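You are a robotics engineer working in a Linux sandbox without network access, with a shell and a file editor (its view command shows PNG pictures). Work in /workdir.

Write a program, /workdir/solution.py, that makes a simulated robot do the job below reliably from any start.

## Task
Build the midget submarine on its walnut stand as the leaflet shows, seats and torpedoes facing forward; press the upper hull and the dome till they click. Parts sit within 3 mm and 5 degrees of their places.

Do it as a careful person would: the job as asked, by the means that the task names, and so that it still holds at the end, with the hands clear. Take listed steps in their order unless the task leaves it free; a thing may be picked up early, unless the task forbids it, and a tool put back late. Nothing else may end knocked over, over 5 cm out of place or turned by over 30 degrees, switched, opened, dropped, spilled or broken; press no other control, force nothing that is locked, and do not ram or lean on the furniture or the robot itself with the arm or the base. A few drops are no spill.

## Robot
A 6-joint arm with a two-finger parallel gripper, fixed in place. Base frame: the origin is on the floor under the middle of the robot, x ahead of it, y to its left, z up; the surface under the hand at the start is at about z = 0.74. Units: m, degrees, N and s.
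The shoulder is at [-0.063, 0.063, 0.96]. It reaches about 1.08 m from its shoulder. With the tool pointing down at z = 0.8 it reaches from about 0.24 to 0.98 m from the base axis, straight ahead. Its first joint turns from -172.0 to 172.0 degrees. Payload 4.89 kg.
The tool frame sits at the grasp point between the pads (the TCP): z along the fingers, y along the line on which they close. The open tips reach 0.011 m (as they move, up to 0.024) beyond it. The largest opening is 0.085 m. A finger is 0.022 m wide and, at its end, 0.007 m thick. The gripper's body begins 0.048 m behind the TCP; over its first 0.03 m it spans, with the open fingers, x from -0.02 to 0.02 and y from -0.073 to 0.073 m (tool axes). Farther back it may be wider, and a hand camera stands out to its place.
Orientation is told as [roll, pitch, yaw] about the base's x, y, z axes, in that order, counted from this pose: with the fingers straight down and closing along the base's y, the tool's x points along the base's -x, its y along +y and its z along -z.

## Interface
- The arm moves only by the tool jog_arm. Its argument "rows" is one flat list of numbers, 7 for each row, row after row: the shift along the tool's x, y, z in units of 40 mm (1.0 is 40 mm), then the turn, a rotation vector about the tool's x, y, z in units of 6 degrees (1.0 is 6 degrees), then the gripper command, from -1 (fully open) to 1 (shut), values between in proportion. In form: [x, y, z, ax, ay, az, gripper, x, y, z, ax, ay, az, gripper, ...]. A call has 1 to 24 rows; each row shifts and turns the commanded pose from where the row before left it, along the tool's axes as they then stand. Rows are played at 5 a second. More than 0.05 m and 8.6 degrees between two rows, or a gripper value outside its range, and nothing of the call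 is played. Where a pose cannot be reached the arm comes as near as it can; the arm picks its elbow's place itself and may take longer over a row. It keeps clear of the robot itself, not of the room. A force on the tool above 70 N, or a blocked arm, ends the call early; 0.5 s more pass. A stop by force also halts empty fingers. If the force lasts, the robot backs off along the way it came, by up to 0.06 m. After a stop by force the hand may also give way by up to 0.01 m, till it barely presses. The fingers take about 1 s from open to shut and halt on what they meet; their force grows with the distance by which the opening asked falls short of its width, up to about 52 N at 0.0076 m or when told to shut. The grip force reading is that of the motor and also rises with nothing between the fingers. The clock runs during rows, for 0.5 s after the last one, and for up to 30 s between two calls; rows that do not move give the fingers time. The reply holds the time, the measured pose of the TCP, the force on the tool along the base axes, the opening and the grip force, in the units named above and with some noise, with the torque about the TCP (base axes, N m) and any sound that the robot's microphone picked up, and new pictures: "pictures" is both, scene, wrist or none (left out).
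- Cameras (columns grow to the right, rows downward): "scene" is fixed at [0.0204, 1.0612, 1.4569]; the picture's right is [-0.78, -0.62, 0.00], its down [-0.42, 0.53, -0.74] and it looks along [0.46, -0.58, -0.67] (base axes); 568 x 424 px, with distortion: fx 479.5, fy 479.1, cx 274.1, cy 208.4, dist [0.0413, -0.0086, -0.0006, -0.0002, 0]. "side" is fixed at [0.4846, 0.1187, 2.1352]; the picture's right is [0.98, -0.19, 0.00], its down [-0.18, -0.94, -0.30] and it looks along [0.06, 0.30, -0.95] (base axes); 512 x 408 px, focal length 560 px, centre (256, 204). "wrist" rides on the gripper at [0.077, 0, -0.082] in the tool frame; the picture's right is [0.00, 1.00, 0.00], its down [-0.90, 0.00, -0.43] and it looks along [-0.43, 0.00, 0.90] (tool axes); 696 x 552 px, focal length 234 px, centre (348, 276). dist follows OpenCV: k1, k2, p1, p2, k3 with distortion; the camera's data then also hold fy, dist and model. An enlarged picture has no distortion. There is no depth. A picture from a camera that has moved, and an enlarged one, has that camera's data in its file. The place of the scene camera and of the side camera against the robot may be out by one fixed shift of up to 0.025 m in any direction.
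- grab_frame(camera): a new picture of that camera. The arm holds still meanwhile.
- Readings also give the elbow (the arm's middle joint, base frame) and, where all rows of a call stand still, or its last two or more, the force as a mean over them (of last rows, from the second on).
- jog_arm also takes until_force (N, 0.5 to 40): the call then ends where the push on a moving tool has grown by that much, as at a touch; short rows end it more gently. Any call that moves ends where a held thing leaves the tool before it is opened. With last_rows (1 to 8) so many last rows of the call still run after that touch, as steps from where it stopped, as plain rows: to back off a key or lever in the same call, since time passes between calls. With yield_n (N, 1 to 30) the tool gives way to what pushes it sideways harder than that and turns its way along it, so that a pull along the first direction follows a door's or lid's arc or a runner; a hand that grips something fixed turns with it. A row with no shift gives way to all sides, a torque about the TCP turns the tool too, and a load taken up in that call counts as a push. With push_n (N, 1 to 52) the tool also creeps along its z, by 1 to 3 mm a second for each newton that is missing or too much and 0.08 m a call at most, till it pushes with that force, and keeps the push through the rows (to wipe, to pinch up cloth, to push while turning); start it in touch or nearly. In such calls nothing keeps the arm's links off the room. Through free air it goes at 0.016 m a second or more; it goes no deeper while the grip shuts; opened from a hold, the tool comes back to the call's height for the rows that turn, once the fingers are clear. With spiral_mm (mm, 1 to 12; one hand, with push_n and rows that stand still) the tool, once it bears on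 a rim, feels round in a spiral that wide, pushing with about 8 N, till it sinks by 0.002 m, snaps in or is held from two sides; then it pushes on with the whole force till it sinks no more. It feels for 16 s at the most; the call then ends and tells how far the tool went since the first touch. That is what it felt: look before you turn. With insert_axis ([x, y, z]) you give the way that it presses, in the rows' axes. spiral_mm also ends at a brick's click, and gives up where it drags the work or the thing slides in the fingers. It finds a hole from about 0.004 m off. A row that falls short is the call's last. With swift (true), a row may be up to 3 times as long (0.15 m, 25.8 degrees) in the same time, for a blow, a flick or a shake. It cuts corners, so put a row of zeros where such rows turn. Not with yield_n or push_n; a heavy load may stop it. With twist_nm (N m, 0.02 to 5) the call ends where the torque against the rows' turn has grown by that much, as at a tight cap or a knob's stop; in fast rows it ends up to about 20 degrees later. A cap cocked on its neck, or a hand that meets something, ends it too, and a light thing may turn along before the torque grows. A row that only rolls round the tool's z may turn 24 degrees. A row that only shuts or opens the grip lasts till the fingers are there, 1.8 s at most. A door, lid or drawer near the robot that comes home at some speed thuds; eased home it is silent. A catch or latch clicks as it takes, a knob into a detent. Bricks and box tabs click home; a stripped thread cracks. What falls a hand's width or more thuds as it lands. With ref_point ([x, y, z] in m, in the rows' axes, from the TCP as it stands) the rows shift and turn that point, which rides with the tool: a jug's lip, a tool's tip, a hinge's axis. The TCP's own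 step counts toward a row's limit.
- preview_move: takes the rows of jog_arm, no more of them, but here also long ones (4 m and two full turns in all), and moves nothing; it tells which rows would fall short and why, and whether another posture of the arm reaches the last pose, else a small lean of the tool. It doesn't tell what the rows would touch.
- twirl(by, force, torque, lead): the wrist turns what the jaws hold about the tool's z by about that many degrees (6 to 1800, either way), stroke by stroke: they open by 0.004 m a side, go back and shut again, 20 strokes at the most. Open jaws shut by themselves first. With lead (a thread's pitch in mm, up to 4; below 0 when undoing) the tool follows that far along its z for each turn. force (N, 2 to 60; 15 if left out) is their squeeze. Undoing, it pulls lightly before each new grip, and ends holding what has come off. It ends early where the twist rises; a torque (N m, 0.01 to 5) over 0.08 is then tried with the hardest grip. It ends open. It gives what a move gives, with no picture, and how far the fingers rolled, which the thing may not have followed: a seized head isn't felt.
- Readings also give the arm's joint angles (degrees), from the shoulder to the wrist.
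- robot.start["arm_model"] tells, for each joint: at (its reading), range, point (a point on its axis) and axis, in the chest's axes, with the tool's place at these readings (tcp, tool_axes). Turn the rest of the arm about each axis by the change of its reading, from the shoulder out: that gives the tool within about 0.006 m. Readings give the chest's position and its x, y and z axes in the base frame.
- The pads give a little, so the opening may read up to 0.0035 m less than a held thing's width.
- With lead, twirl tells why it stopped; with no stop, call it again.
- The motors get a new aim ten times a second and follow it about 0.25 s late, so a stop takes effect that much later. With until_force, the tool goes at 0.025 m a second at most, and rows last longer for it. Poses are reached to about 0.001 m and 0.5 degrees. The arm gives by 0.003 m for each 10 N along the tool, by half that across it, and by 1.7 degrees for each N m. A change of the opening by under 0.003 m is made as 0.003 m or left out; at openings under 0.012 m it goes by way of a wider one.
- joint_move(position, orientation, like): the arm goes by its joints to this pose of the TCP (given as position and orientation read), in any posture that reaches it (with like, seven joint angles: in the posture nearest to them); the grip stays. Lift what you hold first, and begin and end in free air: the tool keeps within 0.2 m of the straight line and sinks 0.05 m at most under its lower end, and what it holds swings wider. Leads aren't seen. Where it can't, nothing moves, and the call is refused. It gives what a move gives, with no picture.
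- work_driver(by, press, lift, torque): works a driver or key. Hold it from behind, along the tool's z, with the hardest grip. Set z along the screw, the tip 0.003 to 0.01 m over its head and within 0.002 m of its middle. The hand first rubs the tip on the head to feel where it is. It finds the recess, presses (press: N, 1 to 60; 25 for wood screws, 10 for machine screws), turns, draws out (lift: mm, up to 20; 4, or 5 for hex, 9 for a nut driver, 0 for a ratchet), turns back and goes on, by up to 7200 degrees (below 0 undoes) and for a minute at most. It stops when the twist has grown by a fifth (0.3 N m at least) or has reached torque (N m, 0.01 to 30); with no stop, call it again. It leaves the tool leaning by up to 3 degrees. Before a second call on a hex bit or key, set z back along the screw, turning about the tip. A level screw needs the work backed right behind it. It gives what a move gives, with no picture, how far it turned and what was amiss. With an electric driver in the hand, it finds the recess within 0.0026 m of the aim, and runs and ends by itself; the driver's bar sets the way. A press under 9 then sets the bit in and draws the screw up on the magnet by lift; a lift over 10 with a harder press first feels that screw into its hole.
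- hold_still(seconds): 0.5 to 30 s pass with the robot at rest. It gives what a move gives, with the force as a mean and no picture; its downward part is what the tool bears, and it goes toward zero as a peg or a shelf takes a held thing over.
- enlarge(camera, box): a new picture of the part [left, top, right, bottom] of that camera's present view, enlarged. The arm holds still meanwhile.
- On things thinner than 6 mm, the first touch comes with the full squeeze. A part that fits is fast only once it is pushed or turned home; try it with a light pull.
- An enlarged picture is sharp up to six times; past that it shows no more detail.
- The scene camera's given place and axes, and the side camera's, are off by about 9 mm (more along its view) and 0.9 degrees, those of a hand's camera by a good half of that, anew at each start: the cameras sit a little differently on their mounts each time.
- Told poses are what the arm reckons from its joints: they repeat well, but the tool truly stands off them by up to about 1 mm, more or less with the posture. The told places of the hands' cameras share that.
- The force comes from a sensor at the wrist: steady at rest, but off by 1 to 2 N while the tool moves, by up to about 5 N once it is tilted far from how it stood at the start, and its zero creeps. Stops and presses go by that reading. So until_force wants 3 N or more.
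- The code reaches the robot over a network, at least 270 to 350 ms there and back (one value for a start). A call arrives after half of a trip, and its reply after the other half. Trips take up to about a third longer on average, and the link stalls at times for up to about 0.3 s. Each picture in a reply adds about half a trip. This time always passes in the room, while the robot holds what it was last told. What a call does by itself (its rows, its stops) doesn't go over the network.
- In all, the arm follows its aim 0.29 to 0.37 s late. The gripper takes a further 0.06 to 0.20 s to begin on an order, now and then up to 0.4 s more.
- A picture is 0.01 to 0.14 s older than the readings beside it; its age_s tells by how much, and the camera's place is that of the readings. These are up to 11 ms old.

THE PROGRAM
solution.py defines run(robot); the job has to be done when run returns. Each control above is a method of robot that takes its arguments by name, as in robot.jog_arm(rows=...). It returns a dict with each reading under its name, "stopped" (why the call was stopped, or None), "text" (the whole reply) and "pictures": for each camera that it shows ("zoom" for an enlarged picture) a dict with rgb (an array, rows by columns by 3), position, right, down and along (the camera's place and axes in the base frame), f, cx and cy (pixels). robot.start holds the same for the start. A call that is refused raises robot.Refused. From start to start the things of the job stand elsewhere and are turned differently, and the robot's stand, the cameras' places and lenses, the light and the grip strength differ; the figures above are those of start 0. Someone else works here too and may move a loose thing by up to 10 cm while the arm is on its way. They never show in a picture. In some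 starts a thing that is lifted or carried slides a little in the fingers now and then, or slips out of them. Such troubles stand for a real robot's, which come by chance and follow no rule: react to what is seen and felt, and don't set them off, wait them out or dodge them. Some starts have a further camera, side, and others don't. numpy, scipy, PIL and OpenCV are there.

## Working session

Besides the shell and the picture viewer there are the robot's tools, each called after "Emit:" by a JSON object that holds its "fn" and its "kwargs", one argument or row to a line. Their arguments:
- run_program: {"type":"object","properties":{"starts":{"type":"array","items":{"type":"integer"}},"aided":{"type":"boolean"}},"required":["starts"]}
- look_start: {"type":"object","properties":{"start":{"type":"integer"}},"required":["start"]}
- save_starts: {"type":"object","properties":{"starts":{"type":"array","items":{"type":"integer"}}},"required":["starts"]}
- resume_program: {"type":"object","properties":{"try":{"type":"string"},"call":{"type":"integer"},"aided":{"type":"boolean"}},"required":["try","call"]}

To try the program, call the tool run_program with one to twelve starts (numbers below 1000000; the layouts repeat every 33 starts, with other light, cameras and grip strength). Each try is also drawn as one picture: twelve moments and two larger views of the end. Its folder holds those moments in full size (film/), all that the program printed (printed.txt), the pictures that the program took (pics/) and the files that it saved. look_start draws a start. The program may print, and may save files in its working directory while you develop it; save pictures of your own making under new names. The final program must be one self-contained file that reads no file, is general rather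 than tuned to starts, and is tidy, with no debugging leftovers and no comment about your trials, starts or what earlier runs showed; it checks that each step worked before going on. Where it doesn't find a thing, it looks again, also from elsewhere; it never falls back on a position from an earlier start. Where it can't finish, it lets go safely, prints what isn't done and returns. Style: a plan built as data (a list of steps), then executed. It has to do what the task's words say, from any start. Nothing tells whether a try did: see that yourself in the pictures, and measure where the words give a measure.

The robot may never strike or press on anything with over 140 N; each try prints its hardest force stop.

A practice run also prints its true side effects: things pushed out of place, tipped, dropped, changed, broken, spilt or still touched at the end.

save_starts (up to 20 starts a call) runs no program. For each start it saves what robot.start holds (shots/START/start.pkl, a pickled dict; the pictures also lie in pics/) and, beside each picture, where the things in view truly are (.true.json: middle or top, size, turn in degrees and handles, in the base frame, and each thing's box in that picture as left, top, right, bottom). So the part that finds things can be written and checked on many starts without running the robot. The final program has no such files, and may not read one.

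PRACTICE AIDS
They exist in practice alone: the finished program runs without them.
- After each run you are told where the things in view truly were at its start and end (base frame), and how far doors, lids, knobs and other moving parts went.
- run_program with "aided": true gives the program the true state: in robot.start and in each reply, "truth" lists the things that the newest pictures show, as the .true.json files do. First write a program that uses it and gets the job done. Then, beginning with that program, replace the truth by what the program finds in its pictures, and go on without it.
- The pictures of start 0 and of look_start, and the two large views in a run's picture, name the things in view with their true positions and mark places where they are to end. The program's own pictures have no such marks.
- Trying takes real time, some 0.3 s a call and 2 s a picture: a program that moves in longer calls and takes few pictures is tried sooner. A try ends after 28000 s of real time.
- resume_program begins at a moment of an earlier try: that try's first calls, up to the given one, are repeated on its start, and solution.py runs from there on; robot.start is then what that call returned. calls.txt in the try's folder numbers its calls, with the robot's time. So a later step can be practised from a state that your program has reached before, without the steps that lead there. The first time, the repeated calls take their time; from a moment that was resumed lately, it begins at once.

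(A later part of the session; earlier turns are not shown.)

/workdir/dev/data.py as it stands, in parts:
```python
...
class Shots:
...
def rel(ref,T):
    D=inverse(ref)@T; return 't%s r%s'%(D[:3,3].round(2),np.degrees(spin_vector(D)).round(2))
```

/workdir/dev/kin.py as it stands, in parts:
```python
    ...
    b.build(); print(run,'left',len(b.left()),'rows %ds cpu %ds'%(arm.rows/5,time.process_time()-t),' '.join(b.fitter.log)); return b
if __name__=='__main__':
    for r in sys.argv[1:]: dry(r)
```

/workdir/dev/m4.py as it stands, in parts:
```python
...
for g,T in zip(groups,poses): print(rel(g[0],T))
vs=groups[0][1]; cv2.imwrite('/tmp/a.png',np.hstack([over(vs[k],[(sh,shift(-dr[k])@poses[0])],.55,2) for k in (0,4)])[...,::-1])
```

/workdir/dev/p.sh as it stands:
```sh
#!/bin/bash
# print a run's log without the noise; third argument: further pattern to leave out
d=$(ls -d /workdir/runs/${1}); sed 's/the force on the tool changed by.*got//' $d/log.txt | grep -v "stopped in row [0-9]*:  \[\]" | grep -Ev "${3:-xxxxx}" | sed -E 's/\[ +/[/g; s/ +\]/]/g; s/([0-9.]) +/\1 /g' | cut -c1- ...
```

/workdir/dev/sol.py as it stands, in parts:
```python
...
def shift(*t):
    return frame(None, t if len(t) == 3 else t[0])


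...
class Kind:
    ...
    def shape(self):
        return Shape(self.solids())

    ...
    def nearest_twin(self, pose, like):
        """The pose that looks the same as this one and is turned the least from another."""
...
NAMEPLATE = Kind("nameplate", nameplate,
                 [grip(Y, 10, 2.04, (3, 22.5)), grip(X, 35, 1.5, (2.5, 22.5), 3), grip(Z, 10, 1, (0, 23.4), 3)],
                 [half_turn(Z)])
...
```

```bash
cd /workdir/dev; cat tools.py | head -40; cat > look.py <<'E'
"""python look.py run n1 n2 ... -> /tmp/a.png : a sheet of shots"""
from data import *
def look(run,ns,w=348,cols=4,out='/tmp/a.png',gamma=.7):
    S=Shots(run); ims=[]
    for n in ns:
        im=(255*(S[n].rgb/255.)**gamma).astype('u1'); im=cv2.resize(im,(w,w*im.shape[0]//im.shape[1]),interpolation=cv2.INTER_AREA); im=cv2.resize(im,(w,w*552//696)); cv2.putText(im,str(n),(4,16),0,.6,(255,255,0),2); ims.append(im)
    ims+=[0*ims[0]]*(-len(ims)%cols); cv2.imwrite(out,np.vstack([np.hstack(ims[i:i+cols]) for i in range(0,len(ims),cols)])[...,::-1])
if __name__=='__main__':
    S=Shots(sys.argv[1]); ns=[]
    for a in sys.argv[2:]:
        if '-' in a: lo,hi=map(int,a.split('-')); ns+=[n for n in sorted(S.meta) if lo<=n<=hi]
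        else: ns.append(int(a))
    print(ns); look(sys.argv[1],ns,*((348,4) if len(ns)<=16 and len(ns)>6 else (464,3) if len(ns)<=6 else (232,6)))
E
sed -i "s#glob.glob(f'/workdir/runs/{run}\*')\[0\]#f'/workdir/runs/{run}'#" data.py kin.py; python look.py 027_start13 600-790
```

```text
import sys; sys.path.insert(0,'/workdir/dev')
from lib import *
import cv2
def sheet(ims,cols,fn,scale=1.0,labels=None):
    ims=[cv2.resize(np.ascontiguousarray(i),None,fx=scale,fy=scale,interpolation=cv2.INTER_AREA if scale<1 else cv2.INTER_CUBIC) for i in ims]
    h=max(i.shape[0] for i in ims); w=max(i.shape[1] for i in ims)
    rows=(len(ims)+cols-1)//cols
    out=np.zeros((rows*h,cols*w,3),'u1')
    for k,i in enumerate(ims):
        if i.ndim==2: i=np.dstack([i]*3)
        i=i.copy()
        cv2.putText(i,str(labels[k] if labels else k),(3,16),0,.55,(255,255,0),1)
        out[k//cols*h:k//cols*h+i.shape[0],k%cols*w:k%cols*w+i.shape[1]]=i
    cv2.imwrite(fn,out[...,::-1])
T9=dict(motor=(-255.5,-15.6,14),battery=(-181.5,-20.6,12),seat=(-186.5,56.4,14),engine=(-235.5,75.4,14),bulk=(-254.5,150.4,16),
 torpa=(-175,150,15),torpb=(-50,150,15),pa=(-42,45,25),slot=(15,-15,15),pb=(88,45,25),mast=(190.5,91.4,22),dome=(208,53,10),peri=(289.5,75.4,35),
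 tower=(355.5,-22.6,19),fin=(264.5,-37.6,17),casing=(186.5,-39.6,6),plate=(150,-57,10),prop=(75.5,-45.6,14),
 up4=(310,-130,15),up3=(230,-130,20),up2=(150,-130,20),up1=(70,-130,15),lo4=(-60,-111,25),lo3=(-140,-111,25),lo2=(-220,-111,25),lo1=(-315,-111,25))
def virt(v,X,span,n=400,h=None,gain=True):
    """virtual upright camera centred on X, span mm wide"""
    h=h or n
    z=np.array(X,float)-v['t']; d=np.linalg.norm(z); z/=d
    x=np.cross(z,[0,0,1]) if abs(z[2])<.97 else np.cross(z,[0,1,0]); x/=np.linalg.norm(x); y=np.cross(z,x)
    R=np.array([x,y,z]).T; f=n*d/span; c=np.array([n/2-.5,h/2-.5])
    K=lambda f,c:np.array([[f,0,c[0]],[0,f,c[1]],[0,0,1]])
    H=K(v['f'],v['c'])@v['R'].T@R@np.linalg.inv(K(f,c))
    im=cv2.warpPerspective(v['rgb'],H,(n,h),flags=cv2.INTER_CUBIC|cv2.WARP_INVERSE_MAP)
    if gain: im=(255*(im/255.)**.7).astype('u1')
    return dict(rgb=im,R=R,t=v['t'],f=f,c=c)
def vp(v,X):
    Y=(np.asarray(X,float)-v['t'])@v['R']; return Y[...,:2]/Y[...,2:]*v['f']+v['c']
[603, 605, 607, 609, 611, 613, 615, 617, 619, 621, 623, 625, 626, 628, 629, 631, 632, 634, 635, 637, 638, 640, 641, 643, 644, 646, 647, 649, 650, 652, 653, 655, 658, 660, 662, 664, 666, 668, 670, 672, 673, 675, 676, 678, 679, 681, 682, 684, 685, 687, 688, 690, 691, 693, 694, 696, 697, 699, 700, 702, 704, 707, 709, 711, 713, 715, 717, 719, 720, 722, 723, 725, 726, 728, 729, 731, 732, 734, 735, 737, 738, 740, 741, 743, 744, 746, 747, 749, 751, 753, 755, 757, 759, 761, 763, 765, 767, 769, 771, 773, 775, 777, 779, 781, 784, 787, 788, 790]
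```

```bash
cd /workdir/dev; python look.py 027_start13 607 611 615 617 658 662 664 707 709 711 713 753
```

```text
[607, 611, 615, 617, 658, 662, 664, 707, 709, 711, 713, 753]
```

View /tmp/a.png

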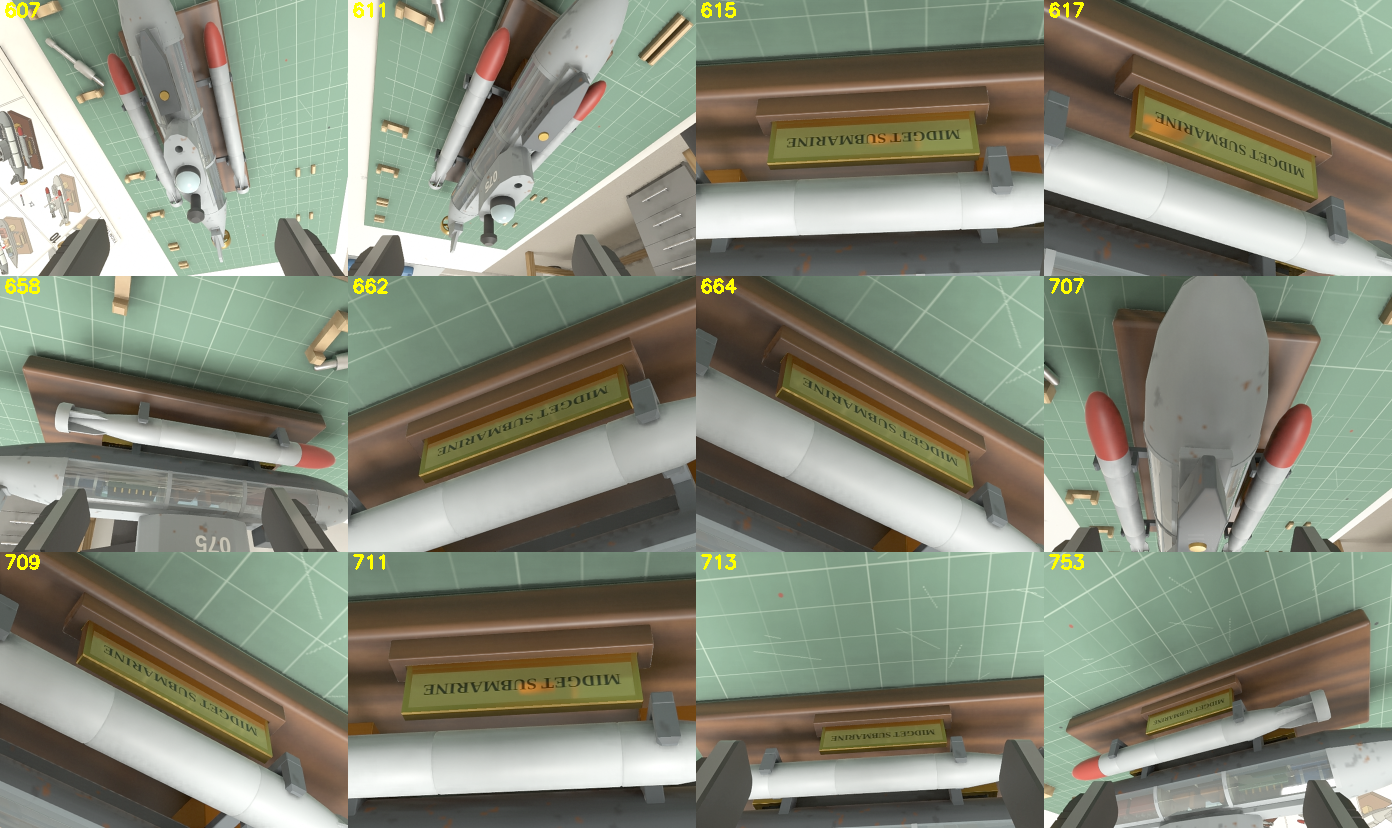

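```bash
cd /workdir/dev; python look.py 027_start13 500-606
```

```text
[500, 502, 504, 506, 509, 514, 515, 532, 534, 536, 538, 540, 545, 546, 557, 559, 561, 563, 565, 570, 571, 578, 580, 582, 584, 586, 592, 593, 603, 605]
```

View /tmp/a.png

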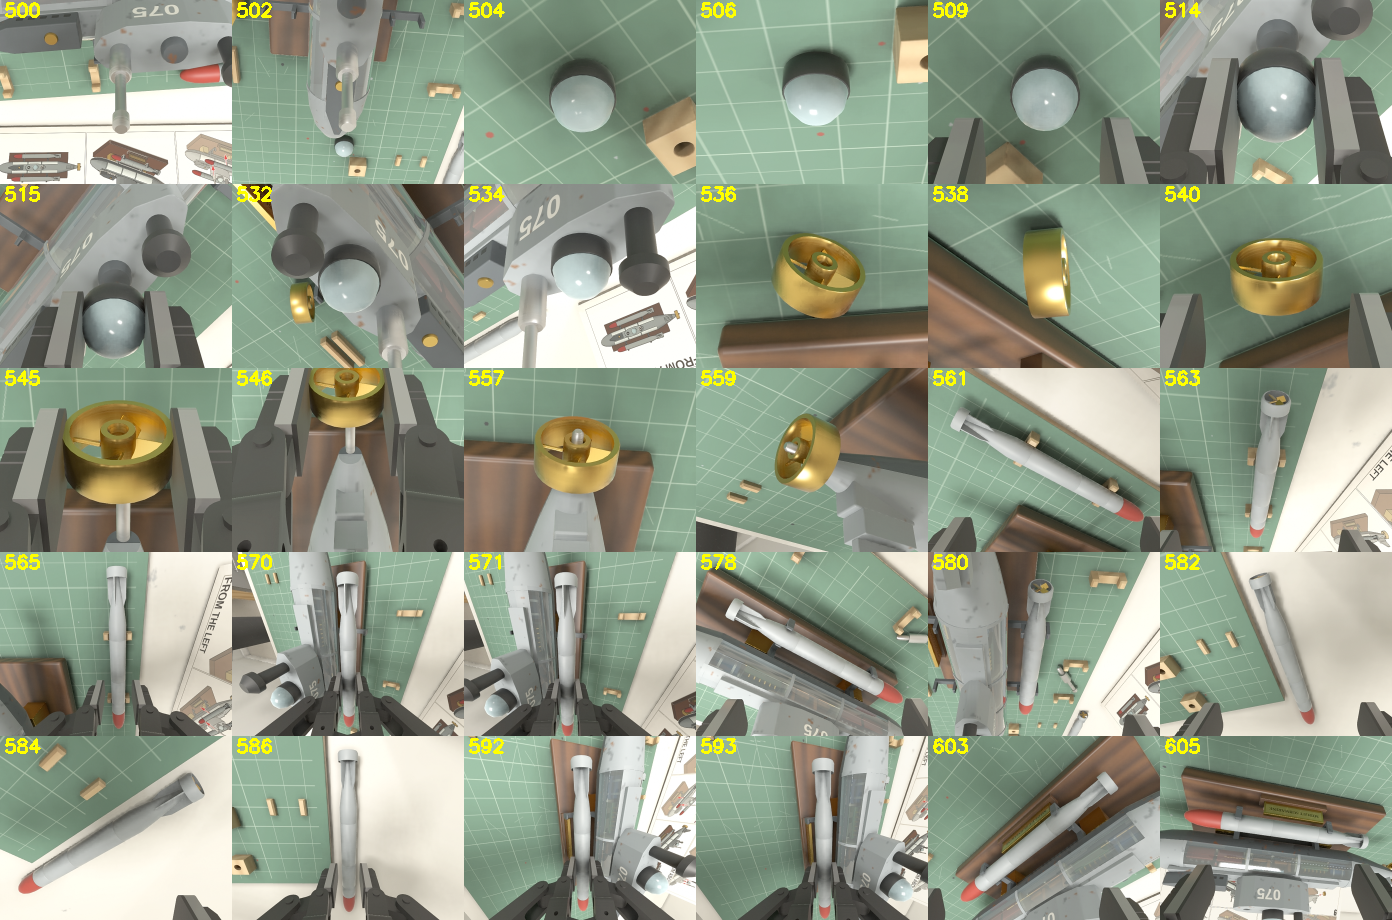

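```bash
cd /workdir; dev/p.sh 027_start12 170 "^    (load|held)" | sed -n '/before propeller/,/last look/p' | head -70; echo; for s in 1 5 23 27; do echo == $s; dev/p.sh 027_start$s 170 | grep -B3 -E "is not where it was|does not sit|shifted in|slid too" | grep -v checkpoint | cut -c1-150; done
```

```text
== checkpoint 574 before propeller t=1258 cpu=165
    measure propeller #578: t[0.01 0.02 -0.01] r[-1.66 0.02 0.05] sup 0.91 len 243
TAKE propeller final 1 cost 1.0 w 29.8 open 40/36 tilt 18>15 tip [0.7 0. 2.8] axis [-0. -1. 0.] #578 t=1267
    sight propeller #580: t[0.12 -0.23 -0.04] r[0. 0.01 -0.03] sup 0.90 len 276
    sight lower hull #587: t[0.22 -0.83 0.02] r[-0. -0. -0.15] sup 0.44 len 357
  in t[-0.33 -0.22 -0.86] r[0.29 -0.07 -0.15] #590
  press 9 0.1:5 0.6:9 0.5:2
  seated t[0.13 -0.29 -0.65] r[0.29 -0.17 -0.15]
    measure lower hull #599: t[-0.88 0.92 -0.16] r[-0.8 0.7 0.2] sup 0.94 len 85
    measure propeller #599: t[0.31 -0.13 -0.14] r[-0.19 -0.33 0.67] sup 0.92 len 229
  RESULT propeller t[1.35 0.15 -1.14] r[-0. -0.2 -0.73]
== checkpoint 599 before port torpedo t=1317 cpu=173
    measure torpedo #603: t[0. -0. -0.01] r[-0.35 0.01 0.01] sup 0.83 len 422
TAKE torpedo final 1 cost 1.2 w 18.2 open 28/24 tilt 0>17 tip [7. 0. -3.7] axis [0. 1. 0.] #603 t=1327
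    sight torpedo #606: t[-0.25 -0.5 -0.] r[-0. 0. -0.07] sup 0.80 len 416
    sight lower hull #613: t[0.05 -0.41 0.01] r[0. -0. -0.13] sup 0.49 len 217
  in t[-0.39 0.7 -1.11] r[-0.2 -0.12 -0.01] #614
  press 9 0.3:4 0.6:3 -0.2:0
  seated t[-0.11 0.61 -0.91] r[-0.3 -0.12 -0.01]
   #620 jog_arm t=1375.4 {} 21 [626.6 625.4 898.1] [0.0, -29.5, -59.9] F [0.5, -0.1, 0.0] M [0.06, 0.07, 0.01] op 0.0851 0.0 | None ['heard: thud'] 
   #620 ODD ['heard: thud'] ['heard']
    measure lower hull #623: t[1.84 -1.78 0.07] r[3.09 -0.33 -0.07] sup 0.64 len 588
    measure torpedo #623: t[-0.24 -2.92 3.53] r[2.76 0.02 -0.14] sup 0.77 len 408
  RESULT port torpedo t[-2.33 -0.33 0.56] r[0. 0.19 -0.04]
port torpedo: it does not sit in its place
    measure stand #666: t[-0.09 -3.6 0.02] r[-0. -0. -0.07] sup 0.79 len 721
  stock taken t=1445 cpu=187
== checkpoint 666 before port torpedo t=1445 cpu=187
    measure torpedo #670: t[-0.01 -0.01 0.04] r[1.75 0. -0.] sup 0.82 len 406
TAKE torpedo final 1 cost 10.0 w 18.2 open 21/22 tilt 48>48 tip [4.4 0. -2.6] axis [-0. -1. 0.] #670 t=1456
   #671 jog_arm t=1465.7 {} 11 [634.6 596.6 864.8] [-28.9, -41.9, -25.2] F [-2.4, 0.3, 2.9] M [0.02, 0.09, -0.03] op 0.0207 0.8 | stopped in row 11: the held thing left t
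port torpedo: stopped in row 11: the held thing left the tool; the commanded pose is now the measured one
    seek torpedo 0.68 [-62. 187. 14.] tilt 0
    seek torpedo 0.50 [59. 123. 55.] tilt 0
    measure stand #713: t[0.42 -0.08 0.07] r[0. -0. 0.1] sup 0.79 len 665
  stock taken t=1542 cpu=210
== checkpoint 713 before port torpedo t=1542 cpu=210
    measure torpedo #718: t[-0. -0.03 -0.] r[-1.83 -0. 0.02] sup 0.74 len 411
    measure lower hull #722: t[0.41 0.12 -0.5] r[-0.55 -0.05 -0.17] sup 0.72 len 450
    measure torpedo #722: t[-0.13 -0.25 -0.06] r[-0.74 0.04 0.11] sup 0.81 len 404
  RESULT port torpedo t[-1.73 0.68 0.06] r[0. -0.03 0.07]
== checkpoint 722 before starboard torpedo t=1562 cpu=214
    measure torpedo #726: t[0.02 0.01 -0.04] r[-0.71 -0.01 0.] sup 0.83 len 439
TAKE torpedo final 1 cost 0.6 w 18.2 open 28/24 tilt 10>22 tip [7. 0. 7.] axis [0. 1. 0.] #726 t=1570
    sight torpedo #729: t[-0.28 -0.14 0.01] r[0. -0. -0.02] sup 0.87 len 413
    sight lower hull #735: t[-0.23 0.81 0.03] r[0. -0. 0.07] sup 0.76 len 245
  in t[0.32 0.82 0.39] r[-0. 0.01 0.04] #737
  press 9 0.5:3 1.0:5 1.4:3 1.5:1
  seated t[-0. 1.57 1.7] r[0.1 0.11 0.]
    measure lower hull #747: t[0.21 -1.91 1.1] r[4.09 0.05 -0.09] sup 0.75 len 660
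    measure torpedo #747: t[0.25 -0.84 0.23] r[-2.97 -0.05 0.14] sup 0.78 len 450
  RESULT starboard torpedo t[0.12 0.8 0.1] r[-0. -0.06 -0.06]
    measure nameplate #755: t[-0.51 2.38 0.72] r[-2.66 -0.19 0.04] sup 0.84 len 71
    measure stand #759: t[-0.31 -3.42 -0.19] r[0. -0. 0.18] sup 0.64 len 338
    measure nameplate #759: t[0.23 -2.3 0.78] r[-14.49 -0.31 -0.41] sup 0.94 len 174
  RESULT nameplate t[0.19 -1.55 0.36] r[-13.02 -0.23 -0.43]
last look: the nameplate has left its place

== 1
    measure stand #120: t[-0.34 -0.52 -0.12] r[0. 0. 0.08] sup 0.67 len 730
    measure lower hull #120: t[-0.29 0. 2.01] r[-6.66 -0.02 0.1] sup 0.74 len 2287
  RESULT lower hull t[-0.16 3.18 1.34] r[-6.08 0.04 0.01]
lower hull: it does not sit in its place
--
    measure upper hull #536: t[0.9 -0.65 0.9] r[6.58 -0.14 0.] sup 0.60 len 215
    measure conning tower #536: t[0.02 0.26 0.79] r[-0.27 -0.16 -0.16] sup 0.81 len 362
  RESULT conning tower t[-1.75 3.28 -0.89] r[-6.76 0.12 0.09]
conning tower: it does not sit in its place
--
    held: op 29.4 f 49.9
    load #672 t[0.39 -0.48 -0.02] r[0. -0.16 -0.01] 0.78/157 | t[-0.01 -0.47 -0.53] r[0.02 -0.22 -0.05] 0.78/157 | t[-0.01 -0.47 -0.54] r[0.02 -0.28 -
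    sight lower hull #673: t[0. 0. 0.] r[0. 0. 0.] sup 0.00 len 0
propeller: the lower hull is not where it was
--
    held: op 29.4 f 50.4
    load #734 t[0.41 0.49 0.03] r[0. 0.02 0.01] 0.78/158 | t[-0. 0.48 0.56] r[0.02 0.02 0.04] 0.78/158 | t[-0. 0.49 0.57] r[0.03 0.04 0.06] 0.81/157 |
    sight lower hull #735: t[0. 0. 0.] r[0. 0. 0.] sup 0.00 len 0
propeller: the lower hull is not where it was
--
    held: op 30.1 f 49.6
    load #794 t[0.23 -0.47 -0.02] r[0. -0.27 -0.01] 0.81/158 | t[-0.01 -0.46 -0.34] r[0.02 -0.22 -0.04] 0.81/156 | t[-0.02 -0.46 -0.35] r[0.02 -0.32 -
    sight lower hull #795: t[0. 0. 0.] r[0. 0. 0.] sup 0.00 len 0
propeller: the lower hull is not where it was
== 5
    measure stand #139: t[0.42 1.94 -0.15] r[0. -0. 0.26] sup 0.77 len 740
    measure lower hull #139: t[-0.21 -0.29 0.73] r[6.63 0.13 -0.07] sup 0.69 len 2338
  RESULT lower hull t[-0.31 -2.88 1.08] r[6.35 -0.07 0.06]
lower hull: it does not sit in its place
--
    measure conning tower #567: t[-0.48 0.05 -0.14] r[-0.42 0.24 -0.07] sup 0.72 len 52
TAKE conning tower final 1 cost 7.2 w 82.4 open 85/85 tilt 46>27 tip [0.8 -1.4 18.5] axis [1. 0. 0.] #567 t=1192
    sight conning tower #569: t[0.1 0.05 0.13] r[0. 0. -0.] sup 0.11 len 337
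conning tower: the conning tower is not where it was
--
    held: op 30.1 f 44.6
    load #622 t[0.21 0.17 -0.01] r[0. -0.01 -0.] 0.78/126 | t[0.01 0.16 -0.28] r[-0. -0.02 -0.01] 0.78/126 | t[0.01 0.16 -0.28] r[-0. -0.02 -0.01] 0.7
    sight upper hull #623: t[0.16 0.18 -0.01] r[-0. 0. 0.18] sup 0.25 len 133
conning tower: the upper hull is not where it was
--
    held: op 30.1 f 44.6
    load #681 t[0.05 0.13 -0.02] r[0.01 -0.21 -0.01] 0.78/124 | t[0.06 0.16 -0.03] r[0.07 -0.24 -0.03] 0.77/125 | t[0.08 0.16 -0.04] r[0.06 -0.31 -0.0
    sight upper hull #682: t[0.1 0.29 -0.01] r[-0. 0. 0.15] sup 0.22 len 143
conning tower: the upper hull is not where it was
--
    held: op 30.1 f 45.5
    SLID t[0.01 -0.21 -1.93] r[-0.01 -0.08 -0.01] #878 t[-1.4 -0.22 -0.07] r[-0. 0.15 -0.] 0.83/156 | t[0.01 -0.21 -1.93] r[-0.01 -0.08 -0.01] 0.82/15
    sight lower hull #879: t[0. 0. 0.] r[0. 0. 0.] sup 0.00 len 0
propeller: the lower hull is not where it was
--
    held: op 29.6 f 45.0
    load #941 t[-0.06 -0.19 0.01] r[-0. 0.03 0.] 0.94/160 | t[-0. -0.18 -0.07] r[-0.02 -0.12 -0.01] 0.94/160 | t[0. -0.18 -0.07] r[-0.02 -0.16 -0.01] 
    sight lower hull #942: t[0. 0. 0.] r[0. 0. 0.] sup 0.00 len 0
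propeller: the lower hull is not where it was
== 23
    held: op 30.0 f 40.1
    load #505 t[0.11 -0.12 -0.] r[-0.01 0.06 -0.01] 0.87/125 | t[-0.02 -0.12 -0.17] r[-0.02 0.06 -0.04] 0.86/124 | t[-0.02 -0.12 -0.16] r[-0.02 0.07 -
    sight upper hull #506: t[0.17 -0.17 0.] r[-0. -0.01 -0.31] sup 0.32 len 119
conning tower: the upper hull is not where it was
== 27
    measure stand #89: t[0.42 -0.17 -0.24] r[-0. 0. -0.03] sup 0.81 len 683
    measure nameplate #89: t[-0.36 -3.1 1.14] r[3.46 -0.04 -0.03] sup 0.75 len 161
  RESULT nameplate t[-0.24 -2.39 2.59] r[3.52 -0.03 0.14]
nameplate: it does not sit in its place
--
    sight nameplate #137: t[0. -0.32 0.02] r[0. -0.03 -0.38] sup 0.40 len 134
    held: op 4.1 f 45.7
    SLID t[0.06 -0.18 5.13] r[-0.04 -0.14 -0.08] #142 t[-0.01 -0.07 0.] r[-0. 0.01 -0.] 0.09/10 | t[0.06 -0.18 5.13] r[-0.04 -0.14 -0.08] 0.83/13 | t[
nameplate: it has slid too far in the fingers
--
    held: op 18.0 f 36.1
    load #548 t[-0.19 -0.16 -0.02] r[0. 0.09 0.01] 0.70/64 | t[-0.01 -0.14 -0.33] r[0.02 0.11 0.02] 0.69/64 | t[-0.15 -0.16 -0.04] r[0.05 1.53 0.04] 0
    sight upper hull #549: t[-0.03 -0.34 -0.01] r[-0. 0. -0.24] sup 0.27 len 49
bow casing: the upper hull is not where it was
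--
    held: op 82.8 f 36.8
    load #652 t[0.38 -0.07 0.1] r[0.1 0. 0.06] 0.96/229 | t[0.36 0.21 -0.5] r[0.54 0.02 0.11] 0.93/230 | t[0.39 0.19 -0.57] r[0.6 0. 0.14] 0.96/230 |
    sight upper hull #653: t[0. 0. 0.] r[0. 0. 0.] sup 0.00 len 0
conning tower: the upper hull is not where it was
--
    sight conning tower #706: t[-0.3 -0.22 0.33] r[0. -0.02 -0.] sup 0.72 len 388
    held: op 82.8 f 42.9
    load #713 t[0.21 0.49 -0.48] r[-0.05 -0. 0.01] 0.25/223 | t[0.1 0.03 5.1] r[0.06 -0. 0.] 0.27/226 | t[0.03 -2.48 2.93] r[-5.25 -0.02 0.05] 0.28/22
conning tower: the conning tower has shifted in the fingers
--
    held: op 82.8 f 43.5
    SLID t[0.23 -11.02 1.26] r[-23.41 0.09 0.58] #780 t[0.31 1.19 -1.24] r[-0.29 0. 0.01] 0.44/224 | t[-0.13 -0.07 -10.88] r[-0.22 -0.07 -0.05] 0.20/2
    sight upper hull #781: t[0.05 -0. 0.] r[-0. -0. 0.03] sup 0.28 len 28
conning tower: the upper hull is not where it was
--
    held: op 29.9 f 38.6
    load #944 t[-0.57 0.08 0.01] r[0. -0.1 0.01] 0.79/158 | t[-0. 0.09 0.72] r[0.01 0.14 0.04] 0.77/159 | t[0. 0.09 0.73] r[0.01 0.19 0.04] 0.77/158 |
    sight lower hull #945: t[0. 0. 0.] r[0. 0. 0.] sup 0.00 len 0
propeller: the lower hull is not where it was
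--
    held: op 29.6 f 38.5
    load #1005 t[-0.1 0.08 0.] r[0. -0.26 0.] 0.73/158 | t[-0.01 0.08 0.1] r[0.01 -0.21 0.03] 0.73/159 | t[-0.02 0.07 0.09] r[0.01 -0.32 0.03] 0.73/15
    sight lower hull #1006: t[0. 0. 0.] r[0. 0. 0.] sup 0.00 len 0
propeller: the lower hull is not where it was
--
    held: op 29.9 f 39.1
    load #1066 t[-0.19 0.06 -0.] r[0. -0.05 -0.01] 0.75/158 | t[-0.01 0.07 0.21] r[0.01 0.08 -0.05] 0.74/158 | t[-0. 0.07 0.21] r[0.01 0.12 -0.05] 0.7
    sight lower hull #1067: t[0. 0. 0.] r[0. 0. 0.] sup 0.00 len 0
propeller: the lower hull is not where it was
```

```bash
cd /workdir; dev/p.sh 027_start1 150 "^    (load|held)" | sed -n '/before lower hull/,/before engine/p' | head -60; for s in 1 5 13 23 4 7 12 27; do echo == $s; dev/p.sh 027_start$s 150 | grep -E "RESULT lower hull|rocked|press (12|28)" | cut -c1-100; done
```

```text
== checkpoint 85 before lower hull t=172 cpu=49
    measure lower hull #89: t[0. 0. -0.] r[0.01 -0.01 -0.01] sup 0.75 len 2533
TAKE lower hull final 1 cost 0.0 w 48.0 open 58/54 tilt 0>0 tip [12. 0. -13.] axis [0. 1. 0.] #89 t=185
    sight lower hull #91: t[0.6 0.62 0.02] r[0. 0. -0.11] sup 0.67 len 2277
    sight stand #98: t[-0.3 0.03 -0.04] r[-0. -0. -0.09] sup 0.63 len 392
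  in t[0.03 0.86 3.14] r[0.68 -0.04 -0.01] #100
  rocked t[0.22 1.63 2.35] r[-0.22 0.06 -0.01]
  press 12 0.0:7 0.1:9 0.1:12 0.1:6 -0.0:2
  press 28 0.1:7 0.2:14 0.5:19 3.5:19 3.5:8 3.4:3 3.4:2
  seated t[-0.27 2.68 -1.04] r[0.58 0.06 -0.01]
    measure stand #120: t[-0.34 -0.52 -0.12] r[0. 0. 0.08] sup 0.67 len 730
    measure lower hull #120: t[-0.29 0. 2.01] r[-6.66 -0.02 0.1] sup 0.74 len 2287
  RESULT lower hull t[-0.16 3.18 1.34] r[-6.08 0.04 0.01]
lower hull: it does not sit in its place
    seek motor 0.62 [-164. 32. 15.] tilt 2
    measure stand #163: t[0.36 -0.43 0.25] r[0. 0. 0.14] sup 0.75 len 721
  stock taken t=325 cpu=69
== checkpoint 163 before lower hull t=325 cpu=69
    measure lower hull #167: t[-0.01 -0. -0.] r[0. -0. -0.] sup 0.75 len 2454
TAKE lower hull final 1 cost 0.0 w 48.0 open 58/54 tilt 6>0 tip [12. 0. -13.] axis [0. -1. 0.] #167 t=336
    sight lower hull #169: t[0.29 -0.19 -0.04] r[-0. -0. 0.04] sup 0.65 len 2396
    sight stand #175: t[0.03 -0.01 -0.01] r[-0. 0. -0.07] sup 0.87 len 395
  in t[0.06 0.17 3.25] r[0.19 -0.09 -0.11] #179
  rocked t[0.22 1.73 2.54] r[-0.21 -0.2 0.29]
  press 12 1.9:4 2.1:9 2.2:13 2.2:5 2.2:2
  press 28 0.0:6 0.1:12 0.2:18 0.2:25 0.5:26 0.6:28 0.6:12 0.6:5 0.6:2
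  seated t[0.24 1.72 -0.29] r[0.39 -0.29 0.09]
    measure stand #201: t[0.33 2.05 0.17] r[0. -0. 0.19] sup 0.72 len 718
    measure lower hull #201: t[-0.54 0.08 0.4] r[-0.21 0.22 0.06] sup 0.77 len 2433
  RESULT lower hull t[-0.5 -0.26 0.18] r[0.18 -0.07 -0.04]
== checkpoint 201 before motor t=410 cpu=78
    measure motor #205: t[0. -0.04 0.] r[-0.1 -0. 0.01] sup 0.79 len 336
TAKE motor final 1 cost 2.2 w 21.1 open 31/27 tilt 30>30 tip [0. 0.1 19.3] axis [-1. -0. -0.] #205 t=420
    sight motor #207: t[-0.16 0.22 0.01] r[0. -0. -0.18] sup 0.81 len 281
    sight lower hull #213: t[-0.25 -0.12 -0.02] r[-0. 0. -0.08] sup 0.80 len 606
  in t[0.2 0.83 -0.23] r[0.21 0.01 -0.12] #217
  press 9 0.1:4 0.1:8 0.1:5 -0.0:3
  seated t[0.27 0.76 -0.21] r[0.31 -0.08 -0.17]
    measure lower hull #227: t[0.35 0.17 -0.51] r[0.05 0.21 0.24] sup 0.82 len 565
    measure motor #227: t[0.27 -0.76 -0.08] r[-0.93 -0.19 -0.04] sup 0.73 len 287
  RESULT motor t[0.24 0.11 -0.03] r[-0.66 -0.48 -0.45]
== checkpoint 227 before engine t=469 cpu=84
== 1
  rocked t[0.22 1.63 2.35] r[-0.22 0.06 -0.01]
  press 12 0.0:7 0.1:9 0.1:12 0.1:6 -0.0:2
  press 28 0.1:7 0.2:14 0.5:19 3.5:19 3.5:8 3.4:3 3.4:2
  RESULT lower hull t[-0.16 3.18 1.34] r[-6.08 0.04 0.01]
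  rocked t[0.22 1.73 2.54] r[-0.21 -0.2 0.29]
  press 12 1.9:4 2.1:9 2.2:13 2.2:5 2.2:2
  press 28 0.0:6 0.1:12 0.2:18 0.2:25 0.5:26 0.6:28 0.6:12 0.6:5 0.6:2
  RESULT lower hull t[-0.5 -0.26 0.18] r[0.18 -0.07 -0.04]
== 5
  rocked t[-0.03 1.26 2.12] r[0.32 -0.11 0.28]
  press 12 0.2:5 0.2:11 0.2:4 0.2:2
  press 28 0.0:10 -0.0:15 0.7:19 1.4:24 1.5:26 1.7:28 1.8:12 1.8:4 1.8:2
  RESULT lower hull t[-0.31 -2.88 1.08] r[6.35 -0.07 0.06]
  rocked t[0.02 1.96 1.63] r[0.2 0.08 0.09]
  press 12 0.0:7 0.1:12 0.1:5 0.1:1
  press 28 0.0:8 0.1:13 0.2:19 0.3:23 0.4:25 0.7:27 0.8:11 0.8:5 0.8:1
  RESULT lower hull t[0.28 0.18 1.3] r[0.05 0.13 -0.07]
== 13
  rocked t[-0.12 0.95 2.45] r[-0. -0.09 0.07]
  press 12 0.1:8 0.1:12 0.1:3 0.1:1
  rocked t[0.17 -0.86 1.83] r[-0.1 -0.19 -0.13]
  press 12 0.1:10 0.2:12 0.2:6 0.2:2
  press 28 0.1:8 0.1:15 0.2:21 0.6:25 0.8:27 0.9:10 0.9:4 0.9:1
  RESULT lower hull t[-0.11 0.11 1.1] r[0.1 0.06 -0.]
== 23
  rocked t[-0.34 1.84 2.66] r[-0.31 -0.06 0.14]
  press 12 0.1:10 0.1:12 0.1:4 0.2:1
  rocked t[-0. -0.65 2.18] r[-0.51 0.04 0.04]
  press 12 0.0:11 0.1:4 0.1:-1
  rocked t[-0.27 1.79 2.26] r[-0.01 -0.06 0.24]
  press 12 0.1:10 0.3:11 0.4:5 0.4:1
  rocked t[-0.36 -0.24 1.28] r[-0.01 0.04 0.14]
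  press 12 0.0:10 0.1:12 0.1:4 0.1:1
  press 28 0.0:8 0.1:14 0.2:21 0.3:25 0.4:27 0.5:10 0.6:4 0.6:1
  RESULT lower hull t[-0.57 0.27 0.54] r[0.09 0.11 -0.03]
== 4
  rocked t[-0.05 2.08 2.41] r[-0.21 -0.16 0.07]
  press 12 0.1:10 0.1:12 0.2:6 0.2:1
  rocked t[0.17 -0.29 1.69] r[-0.21 -0.26 -0.43]
  press 12 -0.0:10 0.1:12 0.1:6 0.1:2
  press 28 0.1:8 0.1:13 0.2:20 0.4:23 0.4:28 0.5:10 0.5:4 0.5:1
  RESULT lower hull t[-0.07 0.13 1.09] r[-0.14 0.14 0.04]
== 7
  rocked t[0.01 2.29 1.89] r[0.21 0.03 0.11]
  press 12 0.0:7 0.1:10 0.1:14 0.2:3 0.2:1
  press 28 0.0:7 0.1:14 0.2:21 0.3:25 3.8:21 3.8:7 3.8:1
  RESULT lower hull t[0.16 0.73 0.11] r[-0.02 0.04 -0.03]
== 12
  rocked t[0.16 1.21 1.1] r[0.39 0. -0.01]
  press 12 0.0:6 0.0:8 0.1:10 0.1:14 0.2:6 0.2:3
  press 28 0.0:6 0.1:12 0.2:18 1.2:23 1.2:25 1.3:28 1.3:12 1.3:4 1.3:3
  RESULT lower hull t[0.09 -0.15 -0.01] r[0.18 -0.05 0.05]
== 27
  rocked t[0.24 1.6 2.39] r[-0.2 -0.06 0.09]
  press 12 0.1:7 0.1:12 0.1:5 0.2:1
  rocked t[0.16 -1.54 1.69] r[-0.2 -0.06 -0.11]
  press 12 -0.0:11 -0.0:4 -0.0:2
  rocked t[0.25 2.62 1.59] r[0.3 -0.06 0.29]
  press 12 0.1:9 0.1:11 0.1:5 0.2:3
  rocked t[0.37 -0.69 1.19] r[0.3 -0.06 -0.11]
  press 12 0.1:12 0.1:4 0.1:1
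  RESULT lower hull t[0.57 0.18 0.74] r[-0.22 0.01 -0.04]
```

```bash
cd /workdir/dev; cat > t8.py <<'E'
from data import *
for s in (1,5,13,23,4,7,12,27):
    S=Shots(f'027_start{s}'); out=[]
    for f in S.fits:
        if f['name']=='measure' and f['kind'] in('lower hull','upper hull') and f['pose'][2,3]>800:
            R=f['pose'][:3,:3]; out.append('%d%s:%.1f'%(f['views'][-1],f['kind'][0],np.degrees(np.arcsin(R[2,1]))))
    print(s,' '.join(out))
E
python t8.py
```

```text
1 120l:-6.1 167l:-6.1 201l:0.2 227l:0.2 254l:0.2 277l:0.2 303l:0.3 330l:0.0 356l:0.1 382l:0.1 409l:0.3 457l:0.0 457u:0.3 483u:2.7 506u:1.4 536u:8.0 586u:1.0 886l:0.1 908l:-3.5 932l:0.8 1093u:0.8 1097u:3.0 1106l:1.1 1110l:-0.1
5 139l:6.4 185l:6.3 216l:0.1 240l:0.0 264l:0.1 288l:-0.0 313l:-0.3 391l:0.0 417l:0.1 442l:-0.0 465l:0.1 508l:-0.2 508u:0.3 537u:1.1 563u:-2.0 742u:-0.8 746u:-0.5 780u:0.1 1015l:0.5 1040l:-1.3 1061l:0.8 1211u:-1.2 1215u:0.1
13 142l:0.1 164l:0.1 190l:0.0 213l:-0.1 237l:-0.1 260l:0.1 282l:-0.0 308l:0.1 332l:0.1 378l:-0.5 378u:-0.5 401u:-0.4 424u:0.7 451u:-0.1 559l:3.1 580l:-0.1 605l:-0.3 765u:-0.8 769u:-0.2
23 203l:0.1 229l:0.1 255l:-0.1 279l:-0.0 304l:-0.6 329l:0.1 353l:0.1 376l:-0.0 398l:-0.5 445l:-1.0 445u:-0.9 471u:-0.6 493u:1.7 594u:0.6 703l:1.2 732l:-2.9 754l:-0.2
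4 124l:-0.1 146l:0.1 172l:0.0 227l:-0.0 253l:0.1 277l:0.0 370l:0.0 393l:0.0 418l:0.0 440l:0.1 488l:0.3 488u:0.1 514u:1.3 535u:1.2 564u:-0.7 666l:0.5 687l:-1.7 707l:0.6 864u:-1.5 868u:-0.7
7 124l:-0.0 148l:0.1 188l:-0.0 214l:-0.0
12 125l:0.2 148l:-0.0 175l:0.1 199l:0.1 237l:-0.0 262l:0.1 286l:0.0 314l:0.1 340l:0.0 386l:0.3 386u:0.3 411u:1.6 433u:2.0 487u:1.8 599l:0.2 623l:3.3 722l:-0.4 747l:3.7 894u:3.9 898u:3.6
27 259l:-0.2 285l:-0.4 308l:-0.0 333l:-0.1 360l:-0.0 387l:-0.0 410l:0.1 434l:-0.0 459l:0.0 471l:-0.1 509l:-0.3 509u:-0.1 537u:-1.0 622u:0.5 859u:0.1 1129u:-0.5 1133u:2.4 1215l:-0.6 1242l:-1.2 1266l:-0.4
```

```bash
cd /workdir/dev; cat > t9.py <<'E'
from data import *
ims=[]
for s in (1,5,13,23,4,12,27):
    S=Shots(f'027_start{s}'); F=[f for f in S.fits if f['name']=='measure']
    out=[]
    for k,f in enumerate(F):
        if f['kind']=='nameplate' and f['pose'][2,3]>765:
            st=[p for n,p in f['bench'] if n=='stand'][0]; g=st@shift(0,-13.05,19.3); p=NAMEPLATE.nearest_twin(f['pose'],g)
            print(s,f['views'],rel(g,p),'abs z %.1f lean %.1f'%(p[2,3],np.degrees(np.arcsin(p[2,1]))))
E
python t9.py
```

```text
1 [83, 85] t[0.14 0.86 0.  ] r[1.77 0.41 0.52] abs z 770.2 lean 1.8
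1 [411, 413, 415, 417] t[-0.14  0.33 -0.45] r[-0.16 -0.03  0.25] abs z 769.5 lean -0.0
1 [846, 848, 850, 852] t[0.26 0.27 0.51] r[-0.4   0.21  0.29] abs z 770.4 lean -0.4
1 [934, 936, 938, 940] t[-4.96  0.01  7.86] r[ 1.42 -1.51 -0.57] abs z 777.3 lean 2.0
1 [942, 944] t[ 0.33 -1.41 -0.05] r[-6.38  0.15  0.48] abs z 770.0 lean -6.4
1 [990, 992] t[ 0.4  -2.35  0.39] r[-8.19 -0.05  0.21] abs z 770.4 lean -8.2
1 [1037, 1039] t[ 0.3  -1.29  0.37] r[-5.63  0.15  0.38] abs z 770.3 lean -5.6
1 [1112, 1114] t[-1.14 -0.37 32.95] r[-178.38   -0.62    0.49] abs z 802.7 lean -1.3
1 [1156, 1158] t[ 0.91 -1.61 29.57] r[-165.6    -0.3     0.08] abs z 799.5 lean -14.4
5 [84, 86] t[ 0.01 -0.25  0.12] r[-1.65  0.23  0.24] abs z 769.7 lean -1.6
5 [467, 469, 471, 473] t[-0.27  0.17  1.35] r[0.46 0.15 0.29] abs z 769.4 lean 0.5
5 [732, 734, 736, 738] t[-0.3   0.18 -0.34] r[-0.21  0.02  0.4 ] abs z 768.8 lean -0.2
5 [1071, 1073] t[-0.14 -2.64  0.03] r[-7.43  0.17  0.75] abs z 769.3 lean -7.4
13 [83, 85] t[-0.13  0.47 -0.23] r[ 0.13  0.   -0.08] abs z 768.9 lean 0.1
13 [334, 336, 338, 340] t[-0.27  0.54  1.01] r[0.62 0.04 0.06] abs z 769.0 lean 0.7
13 [607, 609, 611, 613] t[-0.29  0.59  4.84] r[-1.01  0.4  -0.02] abs z 773.0 lean -1.4
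13 [615, 617] t[ 0.09 -1.48 -0.02] r[-6.37  0.07  0.27] abs z 769.3 lean -6.4
13 [662, 664] t[-1.22  0.35 26.07] r[-172.3     0.6    -1.46] abs z 795.2 lean -7.7
13 [709, 711] t[ 0.5  -0.01  5.33] r[5.22 0.07 0.08] abs z 774.6 lean 5.2
23 [134, 136] t[ 0.12  0.91 -0.19] r[1.35 0.21 0.19] abs z 769.2 lean 1.3
23 [400, 402, 404, 406] t[0.01 1.01 0.18] r[1.11 0.12 0.09] abs z 769.6 lean 0.5
23 [756, 758, 760, 762] t[-1.33  1.04  1.65] r[-2.06  1.    0.15] abs z 770.7 lean -2.3
23 [764, 766] t[ 0.34 -2.49  0.22] r[-8.03  0.01  0.14] abs z 769.9 lean -8.0
23 [810, 812] t[ 0.39 -6.64 -0.16] r[-21.57  -0.02   0.04] abs z 769.4 lean -21.6
23 [908, 910] t[ 0.59 -6.23 -0.62] r[-22.19  -0.11  -0.17] abs z 768.8 lean -22.2
4 [82, 84] t[ 0.31  0.39 -0.16] r[ 0.05 -0.06 -0.13] abs z 769.6 lean 0.0
4 [360, 362, 364, 366] t[0.11 0.65 0.04] r[1.44 0.08 0.02] abs z 769.8 lean 1.4
4 [442, 444, 446, 448] t[-0.46 -0.2   0.79] r[-0.57  0.41  0.15] abs z 769.6 lean -0.3
4 [709, 711, 713, 715] t[-0.16 -1.01  6.97] r[-4.55  0.21 -0.01] abs z 775.0 lean -3.8
4 [717, 719] t[ 0.26 -2.35 -0.  ] r[-7.33  0.16  0.16] abs z 769.8 lean -7.3
4 [764, 766] t[ 0.48 -1.39  0.34] r[-6.53  0.04  0.17] abs z 769.9 lean -6.5
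4 [811, 813] t[ 1.06 -9.79  1.58] r[-26.57  -0.22  -0.23] abs z 771.2 lean -26.6
4 [917, 919] t[  2.82 -12.39   3.08] r[-35.4    0.07   0.21] abs z 772.8 lean -35.4
12 [83, 85] t[-0.04  0.77 -0.36] r[ 1.47  0.08 -0.02] abs z 769.5 lean 1.5
12 [342, 344, 346, 348] t[0.34 0.33 0.16] r[ 0.84 -0.07  0.13] abs z 769.9 lean 0.7
12 [749, 751, 753, 755] t[-0.54  3.13  0.42] r[-1.19 -0.11  0.02] abs z 768.0 lean 2.3
12 [757, 759] t[ 0.19 -1.55  0.36] r[-13.02  -0.23  -0.43] abs z 770.1 lean -13.0
27 [87, 89] t[-0.24 -2.39  2.59] r[ 3.52 -0.03  0.14] abs z 772.0 lean 3.5
27 [133, 135] t[-1.71  4.78 -3.86] r[3.89 0.45 0.51] abs z 765.6 lean 3.9
27 [210, 212] t[-0.18 -0.19  0.11] r[-1.01 -0.44 -0.22] abs z 769.7 lean -1.0
27 [461, 463, 465, 467] t[-0.02  0.05  1.11] r[-0.31  0.14 -0.  ] abs z 769.2 lean -0.1
27 [762, 764, 766, 768] t[-0.18 -0.29  0.5 ] r[-1.7  -0.02 -0.04] abs z 769.7 lean -1.7
27 [1119, 1121, 1123, 1125] t[ 0.01 -0.41 -0.17] r[-3.    0.24 -0.08] abs z 769.2 lean -3.0
27 [1268, 1270, 1272, 1274] t[ 0.21 -0.11  5.85] r[-1.72 -0.15 -0.07] abs z 774.1 lean -1.9
27 [1276, 1278] t[-0.26 -1.95 -0.41] r[-8.96  0.03  0.24] abs z 769.4 lean -9.0
27 [1377, 1379] t[-0.08 -0.81  5.78] r[-6.45 -0.17  0.09] abs z 775.1 lean -6.5
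```

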